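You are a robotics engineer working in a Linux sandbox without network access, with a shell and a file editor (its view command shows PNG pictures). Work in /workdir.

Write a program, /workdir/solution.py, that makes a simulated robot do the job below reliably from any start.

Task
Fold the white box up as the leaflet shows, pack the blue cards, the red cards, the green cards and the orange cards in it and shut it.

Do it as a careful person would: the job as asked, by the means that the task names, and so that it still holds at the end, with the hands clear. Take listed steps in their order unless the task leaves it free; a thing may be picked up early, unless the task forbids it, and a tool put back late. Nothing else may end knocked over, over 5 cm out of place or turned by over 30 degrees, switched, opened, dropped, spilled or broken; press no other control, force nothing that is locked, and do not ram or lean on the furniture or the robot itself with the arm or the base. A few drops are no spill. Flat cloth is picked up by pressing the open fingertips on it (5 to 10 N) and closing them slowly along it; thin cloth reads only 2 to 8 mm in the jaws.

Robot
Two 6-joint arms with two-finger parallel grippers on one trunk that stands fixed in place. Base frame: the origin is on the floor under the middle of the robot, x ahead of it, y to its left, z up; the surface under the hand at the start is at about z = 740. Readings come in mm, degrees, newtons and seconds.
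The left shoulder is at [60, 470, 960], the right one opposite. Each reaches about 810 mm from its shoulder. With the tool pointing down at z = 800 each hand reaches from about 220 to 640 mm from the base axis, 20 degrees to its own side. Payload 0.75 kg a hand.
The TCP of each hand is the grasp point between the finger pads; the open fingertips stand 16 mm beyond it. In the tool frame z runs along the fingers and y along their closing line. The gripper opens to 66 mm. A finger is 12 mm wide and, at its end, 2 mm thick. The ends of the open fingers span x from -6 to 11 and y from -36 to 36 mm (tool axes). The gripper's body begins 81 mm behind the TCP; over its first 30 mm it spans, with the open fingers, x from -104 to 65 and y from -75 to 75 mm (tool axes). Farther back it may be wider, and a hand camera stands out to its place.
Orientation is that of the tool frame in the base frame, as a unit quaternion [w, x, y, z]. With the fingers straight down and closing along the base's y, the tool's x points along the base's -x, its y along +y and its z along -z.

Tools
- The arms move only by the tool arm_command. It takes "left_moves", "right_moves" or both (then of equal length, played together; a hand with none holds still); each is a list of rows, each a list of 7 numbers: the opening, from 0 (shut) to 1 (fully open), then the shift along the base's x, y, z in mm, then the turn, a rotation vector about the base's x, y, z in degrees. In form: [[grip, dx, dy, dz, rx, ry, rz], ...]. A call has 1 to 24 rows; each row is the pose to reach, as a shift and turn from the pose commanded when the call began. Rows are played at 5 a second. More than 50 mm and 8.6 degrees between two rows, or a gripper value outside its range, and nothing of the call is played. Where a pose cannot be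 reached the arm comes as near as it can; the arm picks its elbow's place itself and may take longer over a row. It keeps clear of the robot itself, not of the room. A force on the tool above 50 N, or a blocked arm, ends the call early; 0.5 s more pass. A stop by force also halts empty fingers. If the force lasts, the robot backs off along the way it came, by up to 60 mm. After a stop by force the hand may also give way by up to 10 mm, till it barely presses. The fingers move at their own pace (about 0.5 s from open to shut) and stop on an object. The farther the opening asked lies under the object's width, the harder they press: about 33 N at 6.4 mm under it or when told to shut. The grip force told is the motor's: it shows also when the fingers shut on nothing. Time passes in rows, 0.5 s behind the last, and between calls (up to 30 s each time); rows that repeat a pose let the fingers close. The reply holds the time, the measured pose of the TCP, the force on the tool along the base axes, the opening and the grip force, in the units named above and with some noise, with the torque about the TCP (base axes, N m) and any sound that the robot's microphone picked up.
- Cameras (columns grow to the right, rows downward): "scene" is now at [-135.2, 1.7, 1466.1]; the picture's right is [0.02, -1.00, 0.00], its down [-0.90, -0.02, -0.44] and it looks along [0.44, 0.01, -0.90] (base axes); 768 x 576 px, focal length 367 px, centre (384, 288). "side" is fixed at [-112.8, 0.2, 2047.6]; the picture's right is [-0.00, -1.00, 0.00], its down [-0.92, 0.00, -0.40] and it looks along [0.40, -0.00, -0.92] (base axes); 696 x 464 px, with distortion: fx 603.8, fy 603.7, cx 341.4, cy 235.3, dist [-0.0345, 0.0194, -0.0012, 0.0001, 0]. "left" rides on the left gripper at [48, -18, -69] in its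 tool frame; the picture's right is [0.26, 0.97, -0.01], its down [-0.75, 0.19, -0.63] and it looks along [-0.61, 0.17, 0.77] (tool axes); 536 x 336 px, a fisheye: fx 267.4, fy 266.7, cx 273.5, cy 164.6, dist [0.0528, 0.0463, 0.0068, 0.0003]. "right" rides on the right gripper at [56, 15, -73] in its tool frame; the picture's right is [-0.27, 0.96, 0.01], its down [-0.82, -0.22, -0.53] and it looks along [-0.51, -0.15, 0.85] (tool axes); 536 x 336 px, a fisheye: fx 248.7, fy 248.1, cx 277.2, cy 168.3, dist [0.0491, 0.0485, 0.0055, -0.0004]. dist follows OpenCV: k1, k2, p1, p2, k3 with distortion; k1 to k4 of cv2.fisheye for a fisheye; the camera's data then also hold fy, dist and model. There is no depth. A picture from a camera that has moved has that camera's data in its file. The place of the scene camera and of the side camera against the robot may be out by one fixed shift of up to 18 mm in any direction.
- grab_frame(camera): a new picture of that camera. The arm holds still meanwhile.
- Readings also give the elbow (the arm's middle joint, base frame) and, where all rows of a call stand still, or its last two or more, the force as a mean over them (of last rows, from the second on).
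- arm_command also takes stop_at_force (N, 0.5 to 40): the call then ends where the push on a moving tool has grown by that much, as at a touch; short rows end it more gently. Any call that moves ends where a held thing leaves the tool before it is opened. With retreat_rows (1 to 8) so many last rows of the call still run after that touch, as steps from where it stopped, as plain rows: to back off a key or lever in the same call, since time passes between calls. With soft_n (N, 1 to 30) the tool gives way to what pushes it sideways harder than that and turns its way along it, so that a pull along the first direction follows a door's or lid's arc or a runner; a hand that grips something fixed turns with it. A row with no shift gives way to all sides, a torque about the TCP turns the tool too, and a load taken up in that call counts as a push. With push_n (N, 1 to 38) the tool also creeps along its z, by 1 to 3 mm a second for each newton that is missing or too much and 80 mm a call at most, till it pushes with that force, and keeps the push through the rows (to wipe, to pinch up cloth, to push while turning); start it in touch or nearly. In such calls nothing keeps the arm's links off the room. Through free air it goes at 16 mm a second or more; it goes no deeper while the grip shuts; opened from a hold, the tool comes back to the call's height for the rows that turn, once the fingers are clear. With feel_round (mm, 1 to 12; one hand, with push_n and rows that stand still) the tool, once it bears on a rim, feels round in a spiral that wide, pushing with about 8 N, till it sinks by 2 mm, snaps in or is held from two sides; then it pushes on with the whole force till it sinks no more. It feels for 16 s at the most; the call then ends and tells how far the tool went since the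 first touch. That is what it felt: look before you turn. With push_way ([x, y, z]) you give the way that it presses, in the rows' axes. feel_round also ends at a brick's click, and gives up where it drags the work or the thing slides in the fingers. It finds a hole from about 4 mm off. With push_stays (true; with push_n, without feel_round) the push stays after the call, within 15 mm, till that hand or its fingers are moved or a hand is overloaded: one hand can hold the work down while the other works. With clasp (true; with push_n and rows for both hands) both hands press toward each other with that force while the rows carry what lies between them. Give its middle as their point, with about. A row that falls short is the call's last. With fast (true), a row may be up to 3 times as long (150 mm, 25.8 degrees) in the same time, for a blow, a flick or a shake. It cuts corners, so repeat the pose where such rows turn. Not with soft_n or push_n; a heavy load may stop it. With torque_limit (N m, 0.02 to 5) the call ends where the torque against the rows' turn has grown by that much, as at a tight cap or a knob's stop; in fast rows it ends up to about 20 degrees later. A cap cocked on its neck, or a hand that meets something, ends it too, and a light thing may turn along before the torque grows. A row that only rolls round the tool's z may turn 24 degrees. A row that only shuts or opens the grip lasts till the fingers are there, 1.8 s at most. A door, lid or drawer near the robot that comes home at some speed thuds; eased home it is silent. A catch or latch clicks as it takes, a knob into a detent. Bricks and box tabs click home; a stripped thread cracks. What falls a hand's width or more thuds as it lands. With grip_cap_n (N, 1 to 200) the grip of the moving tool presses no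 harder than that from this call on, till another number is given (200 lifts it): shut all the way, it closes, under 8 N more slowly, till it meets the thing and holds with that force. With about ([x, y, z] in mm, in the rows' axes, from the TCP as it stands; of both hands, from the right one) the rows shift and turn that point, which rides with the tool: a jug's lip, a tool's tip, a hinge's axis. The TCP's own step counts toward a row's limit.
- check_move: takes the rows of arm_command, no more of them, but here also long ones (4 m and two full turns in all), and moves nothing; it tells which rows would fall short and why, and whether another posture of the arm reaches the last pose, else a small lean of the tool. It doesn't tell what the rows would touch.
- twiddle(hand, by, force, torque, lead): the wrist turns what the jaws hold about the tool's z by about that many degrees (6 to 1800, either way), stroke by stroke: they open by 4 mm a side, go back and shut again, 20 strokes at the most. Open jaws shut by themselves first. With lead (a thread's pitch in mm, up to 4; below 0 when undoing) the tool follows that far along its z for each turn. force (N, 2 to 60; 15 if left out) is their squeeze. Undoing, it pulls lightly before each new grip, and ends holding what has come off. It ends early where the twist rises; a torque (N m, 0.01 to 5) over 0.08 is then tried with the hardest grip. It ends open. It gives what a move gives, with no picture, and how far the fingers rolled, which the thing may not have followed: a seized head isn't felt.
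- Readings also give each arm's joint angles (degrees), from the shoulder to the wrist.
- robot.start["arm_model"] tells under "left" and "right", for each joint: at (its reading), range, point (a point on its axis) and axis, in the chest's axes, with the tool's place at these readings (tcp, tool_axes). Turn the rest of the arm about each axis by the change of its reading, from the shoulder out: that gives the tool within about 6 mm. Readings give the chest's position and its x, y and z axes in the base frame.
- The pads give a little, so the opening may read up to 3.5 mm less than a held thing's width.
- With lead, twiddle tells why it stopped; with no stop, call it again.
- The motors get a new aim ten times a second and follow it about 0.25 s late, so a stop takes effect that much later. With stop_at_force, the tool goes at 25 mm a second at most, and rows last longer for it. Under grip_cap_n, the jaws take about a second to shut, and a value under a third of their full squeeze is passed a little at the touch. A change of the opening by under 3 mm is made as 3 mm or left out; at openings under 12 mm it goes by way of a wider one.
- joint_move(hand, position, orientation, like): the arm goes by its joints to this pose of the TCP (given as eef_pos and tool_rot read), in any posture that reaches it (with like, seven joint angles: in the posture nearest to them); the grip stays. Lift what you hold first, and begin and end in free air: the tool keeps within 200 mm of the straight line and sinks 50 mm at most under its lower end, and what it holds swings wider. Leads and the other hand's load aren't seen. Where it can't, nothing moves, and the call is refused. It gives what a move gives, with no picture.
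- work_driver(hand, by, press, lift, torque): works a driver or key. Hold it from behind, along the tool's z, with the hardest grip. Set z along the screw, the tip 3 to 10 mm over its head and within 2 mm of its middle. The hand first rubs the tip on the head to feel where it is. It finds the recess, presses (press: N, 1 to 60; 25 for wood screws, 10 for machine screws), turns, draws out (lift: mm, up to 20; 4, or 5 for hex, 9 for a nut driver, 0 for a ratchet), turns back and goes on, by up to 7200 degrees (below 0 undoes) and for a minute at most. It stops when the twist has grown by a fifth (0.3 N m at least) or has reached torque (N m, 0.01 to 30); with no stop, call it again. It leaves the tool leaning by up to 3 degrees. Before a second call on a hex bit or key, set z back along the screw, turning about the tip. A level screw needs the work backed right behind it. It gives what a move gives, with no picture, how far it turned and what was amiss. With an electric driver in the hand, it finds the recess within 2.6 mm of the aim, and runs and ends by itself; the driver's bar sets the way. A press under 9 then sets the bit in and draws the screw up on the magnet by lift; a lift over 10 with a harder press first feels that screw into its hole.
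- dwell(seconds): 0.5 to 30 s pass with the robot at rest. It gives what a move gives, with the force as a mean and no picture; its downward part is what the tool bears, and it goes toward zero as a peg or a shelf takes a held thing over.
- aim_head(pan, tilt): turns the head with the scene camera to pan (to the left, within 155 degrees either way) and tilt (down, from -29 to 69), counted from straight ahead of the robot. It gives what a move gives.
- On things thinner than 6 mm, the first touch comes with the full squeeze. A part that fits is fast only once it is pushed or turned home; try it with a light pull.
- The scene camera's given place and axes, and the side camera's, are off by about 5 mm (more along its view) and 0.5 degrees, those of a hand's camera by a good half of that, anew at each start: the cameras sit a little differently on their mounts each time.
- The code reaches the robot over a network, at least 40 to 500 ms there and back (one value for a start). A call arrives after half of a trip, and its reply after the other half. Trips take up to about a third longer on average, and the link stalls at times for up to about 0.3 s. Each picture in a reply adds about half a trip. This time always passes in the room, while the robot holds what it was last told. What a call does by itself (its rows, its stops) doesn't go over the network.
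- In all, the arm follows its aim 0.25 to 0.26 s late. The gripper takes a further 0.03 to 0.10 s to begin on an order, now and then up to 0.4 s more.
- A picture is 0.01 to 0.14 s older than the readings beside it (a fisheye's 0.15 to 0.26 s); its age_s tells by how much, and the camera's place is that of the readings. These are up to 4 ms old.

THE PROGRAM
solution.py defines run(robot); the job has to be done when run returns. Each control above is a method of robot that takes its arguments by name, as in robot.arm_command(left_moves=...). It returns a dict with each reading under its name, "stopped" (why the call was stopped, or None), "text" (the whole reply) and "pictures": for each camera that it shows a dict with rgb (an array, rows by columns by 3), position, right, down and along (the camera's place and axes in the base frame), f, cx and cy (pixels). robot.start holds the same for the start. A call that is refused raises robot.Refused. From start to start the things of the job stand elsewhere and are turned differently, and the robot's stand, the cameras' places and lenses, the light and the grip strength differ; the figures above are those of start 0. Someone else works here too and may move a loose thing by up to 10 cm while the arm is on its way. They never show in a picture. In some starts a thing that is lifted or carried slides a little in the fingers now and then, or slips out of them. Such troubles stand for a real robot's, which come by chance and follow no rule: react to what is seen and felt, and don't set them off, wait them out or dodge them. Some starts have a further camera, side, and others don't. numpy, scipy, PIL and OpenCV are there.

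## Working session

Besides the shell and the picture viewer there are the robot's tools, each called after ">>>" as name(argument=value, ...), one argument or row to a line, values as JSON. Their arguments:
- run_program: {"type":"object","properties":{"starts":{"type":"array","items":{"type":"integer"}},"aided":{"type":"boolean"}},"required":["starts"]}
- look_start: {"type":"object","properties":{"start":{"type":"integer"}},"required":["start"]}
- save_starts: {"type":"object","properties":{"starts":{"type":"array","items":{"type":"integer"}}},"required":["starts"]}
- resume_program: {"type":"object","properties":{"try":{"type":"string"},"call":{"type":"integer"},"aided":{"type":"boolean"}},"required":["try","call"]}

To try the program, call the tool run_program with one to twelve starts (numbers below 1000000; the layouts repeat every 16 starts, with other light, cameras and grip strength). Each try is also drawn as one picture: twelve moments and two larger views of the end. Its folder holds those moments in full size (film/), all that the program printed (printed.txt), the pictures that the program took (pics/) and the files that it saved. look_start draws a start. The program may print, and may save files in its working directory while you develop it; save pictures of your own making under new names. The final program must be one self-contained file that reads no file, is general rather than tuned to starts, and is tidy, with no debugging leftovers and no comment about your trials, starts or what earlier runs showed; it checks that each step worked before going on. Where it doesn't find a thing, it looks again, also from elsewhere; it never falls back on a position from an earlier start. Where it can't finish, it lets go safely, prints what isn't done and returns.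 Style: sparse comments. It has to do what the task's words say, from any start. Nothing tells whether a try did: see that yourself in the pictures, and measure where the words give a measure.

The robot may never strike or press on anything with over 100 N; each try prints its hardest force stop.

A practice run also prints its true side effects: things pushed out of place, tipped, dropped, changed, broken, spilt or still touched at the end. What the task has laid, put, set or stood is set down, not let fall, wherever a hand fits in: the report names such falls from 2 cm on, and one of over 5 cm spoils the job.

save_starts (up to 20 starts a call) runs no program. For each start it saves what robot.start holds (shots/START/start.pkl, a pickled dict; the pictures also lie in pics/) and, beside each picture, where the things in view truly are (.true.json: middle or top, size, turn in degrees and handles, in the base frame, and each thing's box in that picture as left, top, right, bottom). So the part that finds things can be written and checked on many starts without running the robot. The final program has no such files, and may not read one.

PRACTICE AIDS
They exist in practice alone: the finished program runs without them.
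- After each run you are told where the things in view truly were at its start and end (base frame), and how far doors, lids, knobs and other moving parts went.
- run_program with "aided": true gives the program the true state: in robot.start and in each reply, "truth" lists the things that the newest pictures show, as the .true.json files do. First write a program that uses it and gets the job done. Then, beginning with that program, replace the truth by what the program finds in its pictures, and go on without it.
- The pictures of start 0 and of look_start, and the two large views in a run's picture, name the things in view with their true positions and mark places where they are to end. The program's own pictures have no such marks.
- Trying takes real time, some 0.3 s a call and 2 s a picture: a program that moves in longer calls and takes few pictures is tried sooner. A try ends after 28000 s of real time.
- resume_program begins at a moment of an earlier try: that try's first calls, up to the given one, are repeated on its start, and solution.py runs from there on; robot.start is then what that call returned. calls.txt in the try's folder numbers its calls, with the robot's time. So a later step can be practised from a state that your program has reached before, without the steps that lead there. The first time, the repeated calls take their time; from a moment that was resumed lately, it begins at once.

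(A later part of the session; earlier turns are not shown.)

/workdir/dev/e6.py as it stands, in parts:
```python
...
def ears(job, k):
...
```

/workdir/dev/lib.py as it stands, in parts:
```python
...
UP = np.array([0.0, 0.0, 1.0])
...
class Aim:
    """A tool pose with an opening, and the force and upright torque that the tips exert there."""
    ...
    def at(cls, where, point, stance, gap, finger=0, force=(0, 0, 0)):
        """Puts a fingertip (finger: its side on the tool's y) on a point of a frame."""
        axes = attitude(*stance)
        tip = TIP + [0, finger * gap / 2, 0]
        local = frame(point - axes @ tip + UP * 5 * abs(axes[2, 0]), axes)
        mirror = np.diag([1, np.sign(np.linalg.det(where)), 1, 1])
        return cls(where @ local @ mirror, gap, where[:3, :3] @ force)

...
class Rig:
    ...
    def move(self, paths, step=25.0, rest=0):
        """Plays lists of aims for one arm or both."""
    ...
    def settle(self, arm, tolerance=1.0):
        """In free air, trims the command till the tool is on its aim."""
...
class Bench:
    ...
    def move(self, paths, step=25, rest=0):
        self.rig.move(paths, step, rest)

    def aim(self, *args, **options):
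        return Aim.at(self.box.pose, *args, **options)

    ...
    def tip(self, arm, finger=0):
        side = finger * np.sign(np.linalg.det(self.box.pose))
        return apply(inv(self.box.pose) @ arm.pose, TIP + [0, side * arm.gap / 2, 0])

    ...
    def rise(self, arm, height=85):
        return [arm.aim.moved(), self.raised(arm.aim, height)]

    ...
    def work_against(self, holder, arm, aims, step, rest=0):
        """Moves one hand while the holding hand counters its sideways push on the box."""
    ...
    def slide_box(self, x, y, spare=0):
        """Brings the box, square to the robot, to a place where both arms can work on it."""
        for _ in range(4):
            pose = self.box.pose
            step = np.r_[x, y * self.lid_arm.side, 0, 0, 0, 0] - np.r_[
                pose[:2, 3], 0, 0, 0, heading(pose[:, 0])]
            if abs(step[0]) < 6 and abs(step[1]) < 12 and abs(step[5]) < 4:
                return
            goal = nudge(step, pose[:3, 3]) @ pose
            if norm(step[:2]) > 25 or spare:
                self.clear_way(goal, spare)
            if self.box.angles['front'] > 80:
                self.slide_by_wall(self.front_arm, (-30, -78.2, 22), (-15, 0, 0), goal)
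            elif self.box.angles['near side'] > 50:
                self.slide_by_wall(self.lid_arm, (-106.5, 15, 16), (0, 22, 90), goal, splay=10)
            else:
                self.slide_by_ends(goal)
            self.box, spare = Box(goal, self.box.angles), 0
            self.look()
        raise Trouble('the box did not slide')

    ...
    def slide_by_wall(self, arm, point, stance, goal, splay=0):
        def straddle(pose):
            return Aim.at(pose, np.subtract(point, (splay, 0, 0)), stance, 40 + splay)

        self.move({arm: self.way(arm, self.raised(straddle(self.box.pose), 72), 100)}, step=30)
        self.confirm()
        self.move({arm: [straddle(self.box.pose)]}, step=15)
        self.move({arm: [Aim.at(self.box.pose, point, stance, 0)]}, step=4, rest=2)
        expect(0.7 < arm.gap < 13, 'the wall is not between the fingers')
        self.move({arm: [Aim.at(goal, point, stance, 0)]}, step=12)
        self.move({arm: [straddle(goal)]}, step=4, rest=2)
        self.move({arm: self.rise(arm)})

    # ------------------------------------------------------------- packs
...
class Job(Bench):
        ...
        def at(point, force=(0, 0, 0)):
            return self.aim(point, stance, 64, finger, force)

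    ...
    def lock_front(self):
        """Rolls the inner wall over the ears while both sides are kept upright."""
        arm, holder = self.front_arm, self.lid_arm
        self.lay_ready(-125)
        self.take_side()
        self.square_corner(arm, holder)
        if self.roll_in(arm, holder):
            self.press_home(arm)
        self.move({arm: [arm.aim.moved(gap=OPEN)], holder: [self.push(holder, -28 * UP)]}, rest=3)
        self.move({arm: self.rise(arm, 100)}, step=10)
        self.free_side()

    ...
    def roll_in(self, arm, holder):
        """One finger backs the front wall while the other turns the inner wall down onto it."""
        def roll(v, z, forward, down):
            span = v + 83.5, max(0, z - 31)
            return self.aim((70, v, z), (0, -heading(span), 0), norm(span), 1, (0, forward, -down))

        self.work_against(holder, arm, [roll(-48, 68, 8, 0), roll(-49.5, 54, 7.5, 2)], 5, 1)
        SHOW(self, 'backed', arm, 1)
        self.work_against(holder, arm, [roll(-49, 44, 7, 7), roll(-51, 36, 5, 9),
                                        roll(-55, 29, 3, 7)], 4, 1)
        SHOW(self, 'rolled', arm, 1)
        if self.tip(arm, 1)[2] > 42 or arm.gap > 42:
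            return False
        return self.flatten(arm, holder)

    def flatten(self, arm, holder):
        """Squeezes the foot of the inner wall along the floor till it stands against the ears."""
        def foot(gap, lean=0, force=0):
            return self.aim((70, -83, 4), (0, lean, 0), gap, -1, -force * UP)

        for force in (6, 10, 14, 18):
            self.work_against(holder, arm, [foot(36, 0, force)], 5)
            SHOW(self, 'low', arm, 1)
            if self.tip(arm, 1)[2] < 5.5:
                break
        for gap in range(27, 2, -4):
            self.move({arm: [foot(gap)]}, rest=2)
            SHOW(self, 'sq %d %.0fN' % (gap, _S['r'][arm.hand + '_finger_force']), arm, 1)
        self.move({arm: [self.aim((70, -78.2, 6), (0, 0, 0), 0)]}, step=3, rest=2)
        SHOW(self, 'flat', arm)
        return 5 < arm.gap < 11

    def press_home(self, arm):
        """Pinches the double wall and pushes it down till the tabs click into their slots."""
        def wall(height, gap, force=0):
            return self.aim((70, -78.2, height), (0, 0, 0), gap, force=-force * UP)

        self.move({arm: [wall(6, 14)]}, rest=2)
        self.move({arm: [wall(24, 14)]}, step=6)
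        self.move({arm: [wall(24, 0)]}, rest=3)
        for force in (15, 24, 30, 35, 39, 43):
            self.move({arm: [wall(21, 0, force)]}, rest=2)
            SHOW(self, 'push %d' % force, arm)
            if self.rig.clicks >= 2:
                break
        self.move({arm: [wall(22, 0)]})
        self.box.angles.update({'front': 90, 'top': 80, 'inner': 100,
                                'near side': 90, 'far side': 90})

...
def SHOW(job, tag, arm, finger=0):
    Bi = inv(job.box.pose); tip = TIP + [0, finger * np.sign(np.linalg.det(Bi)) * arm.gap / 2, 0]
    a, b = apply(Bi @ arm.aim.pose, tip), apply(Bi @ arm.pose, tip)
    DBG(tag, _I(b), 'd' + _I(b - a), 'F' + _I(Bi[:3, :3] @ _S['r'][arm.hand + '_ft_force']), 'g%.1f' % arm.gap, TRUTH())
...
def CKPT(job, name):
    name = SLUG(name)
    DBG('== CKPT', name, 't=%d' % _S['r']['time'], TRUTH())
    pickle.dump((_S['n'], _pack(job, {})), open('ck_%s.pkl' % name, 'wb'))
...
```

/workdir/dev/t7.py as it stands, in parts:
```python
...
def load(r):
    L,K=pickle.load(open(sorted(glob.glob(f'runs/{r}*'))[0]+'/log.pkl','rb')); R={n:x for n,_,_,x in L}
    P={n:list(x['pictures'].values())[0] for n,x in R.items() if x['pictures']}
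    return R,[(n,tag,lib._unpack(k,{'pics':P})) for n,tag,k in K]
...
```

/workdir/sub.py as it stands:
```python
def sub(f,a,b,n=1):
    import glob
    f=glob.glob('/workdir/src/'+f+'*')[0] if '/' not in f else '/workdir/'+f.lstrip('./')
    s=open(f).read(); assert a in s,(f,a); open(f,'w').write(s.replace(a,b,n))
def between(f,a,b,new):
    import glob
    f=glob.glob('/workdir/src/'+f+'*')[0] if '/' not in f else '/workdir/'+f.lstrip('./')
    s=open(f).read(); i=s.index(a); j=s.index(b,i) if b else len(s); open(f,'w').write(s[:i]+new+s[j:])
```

```bash
cd /workdir && python3 - <<'E'
from sub import *
sub('e_',"""        for gap in range(27, 2, -4):
            self.move({arm: [foot(gap)]}, rest=2)
""","""        for gap, lean in (31, 0), (27, -2.5), (23, -6), (19, -9), (15, -7), (11, -2):
            self.move({arm: [foot(gap, lean)]}, rest=2)
""")
sub('e_',"        if self.roll_in(arm, holder):\n","        if self.roll_in(arm, holder):\n            CKPT(self, 'x'); raise Unfinished\n")
E
UNTIL=locking TRIES=1 ./build all 049_start2:raising
```

```text
resume runs/049_start2 call 217
```

>>> resume_program(
  try="049_start2",
  call=217,
  aided=true,
)

```text
start 2: the program ran to its end; ended at 529 s after 27 calls; force stops 0; side effects: cardbox is still touched; cardbox front is still touched; cardbox inner is still touched; cardbox left side is still touched; picture: runs/051_start2/film.png
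truly, at the start (base frame, mm): white box middle [397.0, -72.0, 749.0], turned 14.0 degrees; blue cards middle [385.0, -375.0, 757.0], turned 126.0 degrees; white box inside top [397.0, -70.0, 750.0], turned 14.0 degrees; red cards middle [650.0, -230.0, 757.0], turned 118.0 degrees; green cards middle [271.0, 359.0, 757.0], turned -46.0 degrees; orange cards middle [431.0, 387.0, 757.0], turned -110.0 degrees; white box left side middle [270.0, -104.0, 749.0], turned to 0.0 degrees (shut 90.0, open 0.0); white box left front ear middle [296.0, -208.0, 749.0], turned to -0.0 degrees (shut 90.0, open 0.0); white box front wall middle [423.0, -175.0, 749.0], turned to -0.0 degrees (shut 90.0, open 0.0); white box wall top middle [430.0, -202.0, 749.0], turned to -0.0 degrees (shut 90.0, open 0.0); white box inner wall middle [437.0, -229.0, 749.0], turned to -0.0 degrees (shut 90.0, open 0.0); white box left back ear middle [244.0, -2.0, 749.0], turned to 0.0 degrees (shut 90.0, open 0.0); white box back wall middle [371.0, 31.0, 749.0], turned to -0.0 degrees (shut 90.0, open 0.0); white box right side middle [524.0, -40.0, 749.0], turned to 0.0 degrees (shut 90.0, open 0.0); white box right front ear middle [550.0, -144.0, 749.0], turned to -0.0 degrees (shut 90.0, open 0.0); white box left lid wing middle [228.0, 102.0, 749.0], turned to 0.0 degrees (shut 90.0, open 0.0)
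truly, at the end (base frame, mm): white box middle [412.0, -128.0, 749.0], turned 1.0 degrees; blue cards middle [385.0, -375.0, 757.0], turned 126.0 degrees; white box inside top [412.0, -127.0, 750.0], turned 1.0 degrees; red cards middle [650.0, -230.0, 757.0], turned 118.0 degrees; green cards middle [271.0, 359.0, 757.0], turned -46.0 degrees; orange cards middle [431.0, 387.0, 757.0], turned -110.0 degrees; white box right front ear middle [491.0, -205.0, 774.0], turned to 89.6 degrees (shut 90.0, open 0.0); white box left side middle [306.0, -130.0, 774.0], turned to 90.2 degrees (shut 90.0, open 0.0); white box left back ear middle [331.0, -47.0, 773.0], turned to 79.8 degrees (shut 90.0, open 0.0); white box front wall middle [414.0, -210.0, 774.0], turned to 89.8 degrees (shut 90.0, open 0.0); white box inner wall middle [413.0, -203.0, 776.0], turned to 106.6 degrees (shut 90.0, open 0.0); white box wall top middle [414.0, -207.0, 799.0], turned to 73.7 degrees (shut 90.0, open 0.0); white box right side middle [519.0, -126.0, 774.0], turned to 88.5 degrees (shut 90.0, open 0.0); white box left front ear middle [336.0, -208.0, 773.0], turned to 89.6 degrees (shut 90.0, open 0.0); white box back wall middle [410.0, -22.0, 749.0], turned to 0.0 degrees (shut 90.0, open 0.0); white box right back ear middle [490.0, -49.0, 774.0], turned to 91.5 degrees (shut 90.0, open 0.0)
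truly, parts that move: white box left side turns from 90 (shut) to 0 (open) degrees: 0 at the start, 0 to 90.6 on the way, 90.2 at the end; white box left front ear turns from 90 (shut) to 0 (open) degrees: -0 at the start, -0 to 94 on the way, 89.6 at the end; white box front wall turns from 90 (shut) to 0 (open) degrees: -0 at the start, -0 to 90.6 on the way, 89.8 at the end; white box wall top turns from 90 (shut) to 0 (open) degrees: -0 at the start, -0 to 98.6 on the way, 73.7 at the end; white box inner wall turns from 90 (shut) to 0 (open) degrees: -0 at the start, -0 to 106.6 on the way, 106.6 at the end; white box left back ear turns from 90 (shut) to 0 (open) degrees: 0 at the start, 0 to 79.8 on the way, 79.8 at the end; white box back wall turns from 90 (shut) to 0 (open) degrees: -0 at the start, -0.1 to -0 on the way, 0 at the end; white box right side turns from 90 (shut) to 0 (open) degrees: 0 at the start, 0 to 90.7 on the way, 88.5 at the end
EXC
```

```bash
cd /workdir && ./lg | tail -n +8
```

```text
230   !! stopped in row 8 (right hand): the held thing left the tool; the commanded pose is now the []
233 rolled (70 -51 30) d(0 4 1) F(-2 -2 6) g28.4 | (413 -128 749 1 0) inner=38 Lfe=90 Rfe=91 Rside=90 top=98
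234 low (69 -44 2) d(-1 3 -2) F(-5 -2 6) g35.2 | inner=50
235 sq 31 5N (69 -48 3) d(-1 4 -1) F(6 5 -1) g31.5 | inner=55 Lside=90
236   !! stopped in row 3 (right hand): the held thing left the tool; the commanded pose is now the []
239 sq 27 12N (68 -53 4) d(-2 3 -1) F(2 4 -4) g26.2 | front=89 inner=63 top=96
240 sq 23 18N (68 -55 6) d(-2 4 -1) F(7 5 0) g25.5 | 
241 sq 19 10N (68 -60 7) d(-2 4 0) F(8 6 0) g20.7 | inner=82 top=83
242 sq 15 20N (68 -62 7) d(-2 4 1) F(-3 0 1) g18.7 | inner=88 top=80
243 sq 11 16N (68 -67 6) d(-2 4 1) F(-6 -3 1) g13.2 | inner=103 Rside=89 top=71
244 flat (68 -76 5) d(-2 2 -1) F(-6 -4 0) g8.1 | inner=107 top=74
244 == CKPT x t=528 | 
244 Traceback (most recent call last):  line 1780, in run main(job, RESUME and RESUME[0])  line 1820, in main job.insist(*s, tries=TRIES)  line 1300, in insist smooth = attempt(action, *args)  line 1291, in attempt return call(*args) in (None, True)  line 1502
```

```bash
cd /workdir && cat > dev/t27.py <<'E'
import pickle,glob,collections,sys
for d in sorted(glob.glob('runs/04[2789]_*')+glob.glob('runs/02[78]_*')+glob.glob('runs/032_*')):
    try: L=pickle.load(open(d+'/log.pkl','rb'))[0]
    except Exception as e: print(d,e); continue
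    m=collections.defaultdict(float)
    for n,name,kw,r in L:
        for h in('left','right'):
            if h+'_finger_gap' in r and r[h+'_finger_force']>6:
                g=r[h+'_finger_gap']; k=(h[0],0 if g<1 else 2 if g<5 else 8 if g<12 else 22 if g<40 else 55); m[k]=max(m[k],r[h+'_finger_force'])
    print(d[5:],' '.join('%s%d:%.0f'%(*k,v) for k,v in sorted(m.items())))
E
python3 dev/t27.py
```

```text
027_start0 l2:14 r8:24 r22:15
028_start0 l2:14 r8:24
032_start0 l2:33 l55:34 r0:26 r8:33 r55:33
042_start1 l0:26 l2:32 l8:23 l55:32 r2:32 r8:24 r22:16 r55:32
042_start11 l0:22 l2:27 l8:21 l55:27 r2:27 r8:20 r22:20 r55:8
042_start13 l0:26 r55:8
042_start16 l55:33 r55:33
042_start2 
042_start4 l0:26 l2:33 l8:34 l22:7 l55:34 r0:28 r2:34 r8:27 r55:34
047_start1 l2:33 r8:32 r22:8
048_start11 l0:22 l2:28 l8:22 l55:27 r0:20 r2:27 r8:21 r22:11 r55:27
048_start13 l0:26 l2:33 l8:26 r2:34 r8:25 r55:33
048_start16 l0:26 l2:34 l8:28 l55:34 r2:33 r8:26 r22:11 r55:33
048_start2 l0:26 l2:34 l8:24 r2:33 r8:25 r22:9 r55:6
048_start3 l0:26 l2:34 l8:20 l55:34 r2:33 r8:21 r22:12 r55:6
048_start5 l0:26 l2:33 l8:27 l55:33 r2:33 r8:24 r22:12 r55:33
048_start6 l0:18 l2:22 l8:11 l55:22 r0:17 r2:22 r8:10 r22:8 r55:22
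048_start7 l0:26 l2:34 l8:25 l55:33 r2:33 r8:26 r55:33
049_start2 l2:34 r2:33 r22:28
```

```bash
cd /workdir && python3 - <<'E'
from sub import *
sub('e_',"(31, 0), (27, -2.5), (23, -6), (19, -9), (15, -7), (11, -2)","(31, 4), (27, 4), (23.9, 4), (20.8, 4), (17.7, 3), (14.5, 2), (11, 0)")
sub('e_',"foot(36, 0, force)","foot(36, 4, force)")
sub('e_',"self.aim((70, -83, 4), (0, lean, 0)","self.aim((70, -83, 4 + 0.3 * lean), (0, lean, 0)")
E
UNTIL=locking TRIES=1 ./build all 049_start2:raising
```

```text
resume runs/049_start2 call 217
```

>>> resume_program(
  try="049_start2",
  call=217,
  aided=true,
)

```text
start 2: the program ran to its end; ended at 532 s after 31 calls; force stops 0; side effects: cardbox is still touched; cardbox front is still touched; cardbox inner is still touched; cardbox left side is still touched; picture: runs/052_start2/film.png
truly, at the start (base frame, mm): white box middle [397.0, -72.0, 749.0], turned 14.0 degrees; blue cards middle [385.0, -375.0, 757.0], turned 126.0 degrees; white box inside top [397.0, -70.0, 750.0], turned 14.0 degrees; red cards middle [650.0, -230.0, 757.0], turned 118.0 degrees; green cards middle [271.0, 359.0, 757.0], turned -46.0 degrees; orange cards middle [431.0, 387.0, 757.0], turned -110.0 degrees; white box left side middle [270.0, -104.0, 749.0], turned to 0.0 degrees (shut 90.0, open 0.0); white box left front ear middle [296.0, -208.0, 749.0], turned to -0.0 degrees (shut 90.0, open 0.0); white box front wall middle [423.0, -175.0, 749.0], turned to -0.0 degrees (shut 90.0, open 0.0); white box wall top middle [430.0, -202.0, 749.0], turned to -0.0 degrees (shut 90.0, open 0.0); white box inner wall middle [437.0, -229.0, 749.0], turned to -0.0 degrees (shut 90.0, open 0.0); white box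 left back ear middle [244.0, -2.0, 749.0], turned to 0.0 degrees (shut 90.0, open 0.0); white box back wall middle [371.0, 31.0, 749.0], turned to -0.0 degrees (shut 90.0, open 0.0); white box right side middle [524.0, -40.0, 749.0], turned to 0.0 degrees (shut 90.0, open 0.0); white box right front ear middle [550.0, -144.0, 749.0], turned to -0.0 degrees (shut 90.0, open 0.0); white box left lid wing middle [228.0, 102.0, 749.0], turned to 0.0 degrees (shut 90.0, open 0.0)
truly, at the end (base frame, mm): white box middle [412.0, -130.0, 749.0], turned 1.0 degrees; blue cards middle [385.0, -375.0, 757.0], turned 126.0 degrees; white box inside top [412.0, -128.0, 751.0], turned 1.0 degrees; red cards middle [650.0, -230.0, 757.0], turned 118.0 degrees; green cards middle [271.0, 359.0, 757.0], turned -46.0 degrees; orange cards middle [431.0, 387.0, 757.0], turned -110.0 degrees; white box right front ear middle [491.0, -207.0, 775.0], turned to 89.6 degrees (shut 90.0, open 0.0); white box left side middle [305.0, -132.0, 774.0], turned to 89.9 degrees (shut 90.0, open 0.0); white box left back ear middle [331.0, -48.0, 773.0], turned to 79.8 degrees (shut 90.0, open 0.0); white box front wall middle [413.0, -212.0, 774.0], turned to 90.0 degrees (shut 90.0, open 0.0); white box inner wall middle [413.0, -205.0, 776.0], turned to 109.7 degrees (shut 90.0, open 0.0); white box wall top middle [413.0, -208.0, 799.0], turned to 70.4 degrees (shut 90.0, open 0.0); white box right side middle [519.0, -128.0, 774.0], turned to 88.4 degrees (shut 90.0, open 0.0); white box left front ear middle [336.0, -210.0, 774.0], turned to 89.6 degrees (shut 90.0, open 0.0); white box back wall middle [410.0, -24.0, 749.0], turned to 0.0 degrees (shut 90.0, open 0.0); white box right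 back ear middle [490.0, -51.0, 775.0], turned to 91.5 degrees (shut 90.0, open 0.0)
truly, parts that move: white box left side turns from 90 (shut) to 0 (open) degrees: 0 at the start, 0 to 90.6 on the way, 89.9 at the end; white box left front ear turns from 90 (shut) to 0 (open) degrees: -0 at the start, -0 to 94.3 on the way, 89.6 at the end; white box front wall turns from 90 (shut) to 0 (open) degrees: -0 at the start, -0 to 90.6 on the way, 90 at the end; white box wall top turns from 90 (shut) to 0 (open) degrees: -0 at the start, -0 to 98.6 on the way, 70.4 at the end; white box inner wall turns from 90 (shut) to 0 (open) degrees: -0 at the start, -0 to 109.8 on the way, 109.7 at the end; white box left back ear turns from 90 (shut) to 0 (open) degrees: 0 at the start, 0 to 79.8 on the way, 79.8 at the end; white box back wall turns from 90 (shut) to 0 (open) degrees: -0 at the start, -0.2 to 0.1 on the way, 0 at the end; white box right side turns from 90 (shut) to 0 (open) degrees: 0 at the start, 0 to 91.7 on the way, 88.4 at the end
EXC
```

```bash
cd /workdir && ./lg | tail -n +8 | cut -c1-170
```

```text
230 rolled (68 -48 31) d(-2 7 2) F(-5 -2 9) g28.4 | inner=35 Lfe=92 Lside=90 Rfe=92 Rside=91 top=99
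231 low (67 -42 2) d(-3 5 0) F(-6 -2 4) g35.4 | inner=51
232   !! stopped in row 3 (right hand): the held thing left the tool; the commanded pose is now the []
235 sq 31 6N (67 -49 3) d(-3 4 0) F(4 6 -4) g29.5 | inner=58 Lfe=90 Rfe=90
236 sq 27 6N (67 -50 3) d(-3 5 0) F(5 7 0) g27.9 | front=89 inner=62
237 sq 23 16N (67 -52 3) d(-3 6 0) F(6 7 1) g26.2 | inner=68 top=93
238   !! stopped in row 3 (right hand): the held thing left the tool; the commanded pose is now the []
241 sq 20 0N (70 -63 3) d(0 0 0) F(6 4 -4) g20.5 | inner=98 Rside=88 top=74
242 sq 17 1N (69 -63 3) d(-1 2 0) F(5 5 -4) g17.6 | 
243 sq 14 7N (69 -65 4) d(-1 3 0) F(7 5 0) g15.6 | inner=100
244   !! stopped in row 3 (right hand): the held thing left the tool; the commanded pose is now the []
247 sq 11 1N (69 -71 4) d(-1 1 0) F(3 2 -4) g11.0 | (412 -130 749 1 0) inner=109 top=70
248 flat (69 -77 4) d(-1 1 -2) F(8 6 0) g8.4 | 
248 == CKPT x t=531 | 
248 Traceback (most recent call last):  line 1780, in run main(job, RESUME and RESUME[0])  line 1820, in main job.insist(*s, tries=TRIES)  line 1300, in insist smooth = a
```

```bash
cd /workdir && python3 - <<'E'
from sub import *
sub('e_',"            CKPT(self, 'x'); raise Unfinished\n","")
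between('e_',"        if self.tip(arm, 1)[2] > 42 or arm.gap > 42:","    def press_home",'''        return self.tip(arm, 1)[2] < 42 and arm.gap < 42

    def flatten(self, arm, holder, pull):
        """Squeezes the foot of the inner wall along the floor till it stands against the ears."""
        def foot(gap, force=(0, 0, 0)):
            return self.aim((70, -82, 5), (0, min(4, gap / 6), 0), gap, -1, force)

        for force in (6, 10, 14, 18):
            self.work_against(holder, arm, [foot(36, -force * UP)], 5)
            SHOW(self, 'low', arm, 1)
            if self.tip(arm, 1)[2] < 5:
                break
        self.work_against(holder, arm, [foot(gap, (0, -pull, 0))
                                        for gap in np.repeat((28, 22, 16, 10), 3)], 5)
        self.work_against(holder, arm, [self.aim((70, -78.2, 5), (0, 0, 0), 0)], 3, 2)
        SHOW(self, 'flat', arm)
        return 5 < arm.gap < 11

''')
sub('e_',"        if self.roll_in(arm, holder):\n","        if self.roll_in(arm, holder) and any(self.flatten(arm, holder, pull) for pull in (0, 6, 10)):\n")
E
grep -v '!!' runs/048_start7/log.txt | cut -c1-150 | head -60
```

```text
3 survey [493.9 -13.9 760.1] -3.0 | (490 -18 747 -3 0) 
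18 sights right 7 [-1.   0.1  3.8]
33 sights left 7 [-0.4 -0.5 -2.2]
34 adjust [ -9.4  -3.2 -17.2  -0.4  -0.    0.    0.7   0.2  -0.   -1.1   1.2   2.3  -0.3   0.3  -0.1   0.3   0.5  -0.1  -0.9   1.2  -0.9  -0.    0.1  
34 table [  6. 240.] [484.5 -17.  742.9] err 0.0 0.0 y0.0 | 
34 == CKPT finding t=56 | 
36 packs b(-1 -1 -1 -1) s1.4 r(-3 0 0 -5) s1.7 g(-1 -2 0 -1) s1.3 o(-1 1 -1 -1) s1.6
36 grasp blue 0 50.0 0.0 0
38 inspect 230 b(0 -1 -1 -1) s2.0
42 down (25 382 6) d(1 1 1) F(-1 0 2) g66.0 | 
43 shut (25 383 6) d(1 1 0) F(-5 1 3) g58.8 | 
49 set (25 398 6) d(0 0 0) F(3 1 6) g58.8 | 
64 look [64, 93, 84] err 0.8 -0.2 y-0.4 | (424 -74 747 0 0) 
64 == CKPT laying t=107 | 
69 in (154 -58 2) d(-3 -3 0) F(29 4 0) g66.0 | 
77 pried 7 7 (143 -64 27) d(-6 -9 -3) F(25 1 3) g66.0 | (420 -78 747 -2 0) Rside=30
79 located err 0.5 -0.4 y0.3 fs-11| Rside=11
80 folded (78 -57 31) d(-1 -2 3) F(8 2 2) g23.5 | (418 -80 747 -3 0) Rside=134
89 look [70, 92, 84] err 0.3 -0.2 y0.1 | (419 -78 747 -3 0) Rside=69
89 == CKPT farside t=152 | 
94 in (-161 46 1) d(-4 -4 0) F(-23 -11 14) g66.0 | (412 -79 747 -3 0) 
101 pried 6 6 (-150 50 29) d(0 0 0) F(-20 -2 1) g66.0 | (416 -76 747 -4 0) Lside=34
103 located err 0.7 -0.2 y0.3 ns-13| (418 -76 747 -4 0) Lside=13
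104 folded (-77 49 31) d(3 -1 4) F(-6 -6 8) g24.2 | (420 -74 747 -4 0) Lbe=-4 Lfe=-4 Lside=137
113 look [77, 89, 84] err 0.2 -0.4 y0.1 | (420 -76 747 -4 0) Lbe=-1 Lfe=-1 Lside=69
113 == CKPT nearside t=198 | 
122 pinch (-105 -51 32) d(-2 -5 0) F(-7 -10 7) g7.7 | Lbe=-11 Lfe=172 Lside=84
131 look [77, 87, 77] err 0.6 -0.3 y0.2 | Lbe=1 Lfe=92 Lside=66
131 == CKPT nearfrontear t=238 | 
140 pinch (-106 49 34) d(-2 3 0) F(-10 15 7) g7.2 | Lbe=172 Lside=83
149 look [79, 87, 75] err 0.7 -0.8 y-0.1 | Lbe=92 Lside=67
149 == CKPT nearbackear t=280 | 
164 look [79, 77, 71] err 0.6 0.2 y0.3 | (427 -77 747 0 0) Lside=70
179 look [81, 83, 71] err 0.5 0.4 y-0.4 | 
194 look [80, 84, 71] err 0.3 -0.2 y0.2 | (425 -74 747 0 0) 
203 pinch (111 -55 37) d(8 -10 4) F(11 1 -1) g8.6 | Rbe=-6 Rfe=172 Rside=74
212 look [79, 82, 67] err 0.7 0.1 y0.0 | Rbe=-1 Rfe=92 Rside=66
212 == CKPT farfrontear t=397 | 
221 pinch (116 53 43) d(13 7 10) F(8 -2 4) g9.6 | (423 -74 747 0 0) Rbe=172
230 look [77, 80, 60] err 0.7 -0.3 y-0.1 | Rbe=92
230 == CKPT farbackear t=438 | 
232 packs b(3 -2 -1 -1) s1.4 r(-2 0 0 -5) s1.7 g(-2 -3 0 -5) s1.3 o(1 1 -1 -1) s1.6
232 grasp orange 5 100.0 0.0 5
234 inspect 174 o(1 -1 0 -1) s1.5
239 down (-89 -275 5) d(2 1 1) F(0 1 2) g63.8 | 
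240 shut (-89 -275 5) d(1 1 0) F(1 0 6) g58.8 | 
244 set (-88 -298 4) d(0 0 0) F(2 1 8) g58.8 | 
247 grasp red 0 65.0 0.0 0
249 inspect 187 r(0 -1 0 -2) s1.6
253 down (102 -270 7) d(2 0 2) F(1 0 2) g66.0 | 
254 shut (102 -271 6) d(1 0 1) F(-1 0 4) g58.8 | 
260 set (104 -298 6) d(2 -1 1) F(2 1 7) g58.8 | 
278 look [73, 80, 61] err 0.7 0.1 y-0.5 | (426 -124 747 1 0) 
293 look [74, 80, 60] err 0.5 0.0 y-0.5 | 
298 in (-3 -186 0) d(-3 -2 0) F(-6 -20 14) g66.0 | (424 -126 747 1 0) 
303 pried 4 4 (0 -164 42) d(0 9 3) F(0 -13 5) g66.0 | (426 -125 747 1 0) inner=36 top=21
305 located err 0.2 0.6 y0.1 top-6 inner-13| inner=13 top=6
305 off (-5 -192 -1) d(-3 -2 0) F(1 0 7) g66.0 | 
306 over (2 -108 5) d(2 -12 -1) F(-5 -8 10) g31.0 | (428 -124 747 2 0) inner=154 top=24
308 grip (2 -136 34) d(2 -5 5) F(3 1 1) g1.9 | inner=85 top=7
```

```bash
cd /workdir && for s in 7 16; do grep -v '!!' runs/048_start$s/log.txt | cut -c1-150 | grep -B7 'did not slide' | head -18; done; ./tr 048_start7 nearbackear 150 172
```

```text
310 back (2 -108 54) d(2 -3 3) F(7 7 -3) g1.9 | front=29 inner=89
319 look [61, 73, 37] err 1.0 0.5 y0.5 front-9 top+71 inner-76| (430 -124 747 2 0) inner=80
319 AGAIN raising the front wall
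334 look [69, 76, 37] err 1.0 -0.0 y-0.2 front-9 top+71 inner-76| (427 -126 747 1 0) 
349 look [66, 76, 35] err 0.8 -0.3 y-0.3 front-9 top+71 inner-76| (426 -123 747 1 0) 
364 look [68, 74, 36] err 0.6 -0.3 y-0.3 front-9 top+71 inner-76| front=28
379 look [65, 71, 36] err 0.7 0.0 y0.4 front-9 top+71 inner-76| (426 -125 747 0 0) 
379 TROUBLE raising the front wall the box did not slide | 
386 look [64, 75, 35] err 0.8 0.3 y0.4 front-9 top+71 inner-77| 
386 AGAIN raising the front wall
401 look [68, 77, 36] err 0.9 -0.2 y-0.4 front-9 top+71 inner-77| 
416 look [67, 74, 36] err 1.5 -0.3 y0.4 front-9 top+71 inner-77| 
431 look [66, 76, 37] err 0.9 -0.1 y-0.4 front-9 top+71 inner-76| 
446 look [63, 74, 36] err 0.9 -0.2 y0.3 front-9 top+71 inner-76| 
446 TROUBLE raising the front wall the box did not slide | 
303 rolled (71 -44 50) d(1 9 21) F(-13 -9 26) g32.2 | inner=93 Lfe=117 Lside=88 Rside=81
316 look [90, 63, 85] err 2.7 0.2 y0.1 top+72 inner-76 ffe+6 nbe+7| (428 -131 742 1 0) front=51 inner=85 Lfe=92 Lside=70 Rfe=87 Rside=69 top=10
316 AGAIN locking the inner wall
331 look [90, 62, 85] err 1.2 0.7 y0.4 top+72 inner-76 ffe+6 nbe+7| (422 -128 742 0 0) 
346 look [90, 61, 86] err 0.8 0.2 y0.4 top+72 inner-76 ffe+6 nbe+7| 
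361 look [90, 62, 85] err 1.4 -0.4 y0.7 top+72 inner-76 ffe+6 nbe+7| 
376 look [90, 63, 86] err 0.5 -0.4 y0.2 top+72 inner-76 ffe+6 nbe+7| 
376 TROUBLE locking the inner wall the box did not slide | 
150  r(-1 -205 163) g64 F(6 4 0) L(-94 82 116) g55 F(-4 6 0) | (420 -77 747 -4 0) Lbe=92 Lfe=92 Lside=67
151  r(-1 -205 163) g64 F(6 4 0) L(-116 13 76) g49 F(1 -1 1) | 
153  r(-1 -205 163) g64 F(6 4 -1) L(-117 13 20) g49 F(0 0 2) | 
154  r(-1 -205 163) g64 F(6 5 -1) L(-108 13 20) g2 F(-5 6 2) | Lside=90
155  r(-1 -205 163) g64 F(5 4 -1) L(-105 8 20) g2 F(-2 4 2) | (425 -76 748 0 0) Rside=69
156  r(-1 -205 163) g64 F(5 5 0) L(-115 9 19) g50 F(6 -8 -3) | (427 -77 747 0 0) Lside=70
157  r(-1 -205 163) g64 F(6 4 -1) L(-117 8 89) g50 F(1 0 -5) | 
158  r(-1 -205 163) g64 F(6 5 -1) L(-46 270 149) g62 F(5 -4 -1) | 
159  r(-1 -205 163) g64 F(6 4 1) L(-25 341 160) g66 F(4 -3 -2) | 
161  R(16 -125 162) g64 F(-6 -5 0) L(-16 302 160) g66 F(-6 4 -1) | 
164  R(24 -203 165) g64 F(5 4 0) L(-17 342 161) g66 F(7 -3 0) | 
165  r(23 -203 165) g64 F(6 4 -1) L(-93 77 115) g53 F(-4 6 0) | 
166  r(23 -203 165) g64 F(6 4 0) L(-110 6 77) g50 F(0 -1 2) | 
168  r(23 -203 165) g64 F(6 5 0) L(-110 7 20) g50 F(0 0 2) | 
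169  r(23 -203 165) g64 F(7 4 0) L(-101 7 21) g2 F(-5 6 3) | (429 -76 747 1 0) Lside=90
170  r(23 -203 165) g64 F(6 5 0) L(-103 8 22) g2 F(6 -7 -1) | (426 -76 748 1 1) 
171  r(23 -203 165) g64 F(6 5 0) L(-116 9 19) g50 F(6 -7 -3) | Lside=70
172  r(23 -203 165) g64 F(6 5 0) L(-116 9 89) g50 F(1 0 -4) | 
```

```bash
cd /workdir && grep -h ' table ' runs/048_*/log.txt | cut -c1-60; grep -v '!!' runs/048_start11/log.txt | cut -c1-150 | grep -A12 'CKPT raising' | head -30
```

```text
34 table [-11. 304.] [449.4 -25.5 749.4] err 0.0 0.0 y-0.4 |
34 table [ -1. 292.] [453.5 -82.8 730.7] err 0.0 0.0 y-0.0 |
34 table [  0. 216.] [ 394.9 -114.2  739.8] err 0.0 0.0 y-0.
34 table [ -2. 220.] [394.2 -72.7 746.7] err 0.0 0.0 y-0.2 |
34 table [ -3. 232.] [360.4 -17.3 730.7] err 0.0 0.0 y1.0 | 
34 table [  1. 260.] [ 428.1 -109.1  731.9] err 0.0 0.0 y-0.
34 table [  0. 296.] [ 487.1 -114.4  746.7] err 0.0 0.0 y0.6
34 table [  6. 240.] [484.5 -17.  742.9] err 0.0 0.0 y0.0 | 
282 == CKPT raising t=543 | 
297 look [71, 73, 51] err 1.2 0.8 y-0.0 top+73 inner-75| (423 -123 751 1 0) 
312 look [71, 73, 53] err 1.1 0.5 y0.4 top+73 inner-74| front=30
317 side (-107 26 6) d(-1 1 1) F(-2 3 28) g2.0 | Lbe=81 Lside=90
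318 located err 0.4 0.5 y0.5 top+73 inner-74 nbe+10| 
320 side (116 -73 25) d(2 -3 4) F(13 0 1) g64.0 | front=50 Rside=88
321 corner (72 -86 35) d(-1 3 3) F(-7 -14 4) g64.8 | front=90 Lside=88 Rside=91
322 swung (72 -80 35) d(1 3 2) F(-5 -8 3) g64.8 | inner=80 Rside=78
323 backed (69 -45 57) d(-1 5 4) F(0 -5 -1) g40.0 | (425 -122 751 2 0) inner=84
324 rolled (70 -45 45) d(0 8 16) F(-10 -7 21) g32.0 | inner=103 Lfe=94 Lside=89 Rside=81 top=10
337 look [90, 68, 86] err 1.4 0.5 y0.5 top+73 inner-77 nbe+10| (429 -122 751 2 0) front=52 inner=82 Lfe=91 Lside=69 Rfe=88 Rside=68 top=8
337 AGAIN locking the inner wall
352 look [91, 64, 87] err 0.0 0.1 y0.5 top+73 inner-77 nbe+10| (426 -123 751 0 0) 
```

```bash
cd /workdir && python3 - <<'E'
from sub import *
sub('d_',"""        for _ in range(4):
            pose = self.box.pose""","""        for slack in (1, 1.3, 1.7, 2.2):
            pose = self.box.pose""")
sub('d_',"if abs(step[0]) < 6 and abs(step[1]) < 12 and abs(step[5]) < 4:","if max(-step[0] / 6, step[0] / 9, abs(step[1]) / 12, abs(step[5]) / 4.5) < slack:")
sub('d_',"self.slide_by_wall(self.lid_arm, (-106.5, 15, 16), (0, 22, 90), goal, splay=10)","self.slide_by_wall(self.lid_arm, (-108.5, 15, 16), (0, 22, 90), goal, splay=10)")
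sub('d_',"        self.move({arm: [Aim.at(goal, point, stance, 0)]}, step=12)\n","        self.move({arm: [Aim.at(goal, point, stance, 0)]}, step=12)\n        self.rig.settle(arm, 2)\n")
sub('d_',"""        self.move({arm: [straddle(goal)]}, step=4, rest=2)
        self.move({arm: self.rise(arm)})
""","""        self.move({arm: [straddle(goal)]}, step=4, rest=2)
        self.move({arm: self.rise(arm)})
""")
sub('d_',"        self.rig.settle(arm, 2)\n","")
E
TRIES=2 ./build all && ./dry | grep -v pry: && ./smoke 2>&1 | tail -3
```

```text
207 ['r'] nearwing fold_flap:18>hold:5 {'lim': 7}
217 ['r'] nearwing fold_flap:28>withdraw:3 {'lim': 7}
DONE
dry ok: 314 moves, 847 s
464 AGAIN shutting the lid
465 DONE
```

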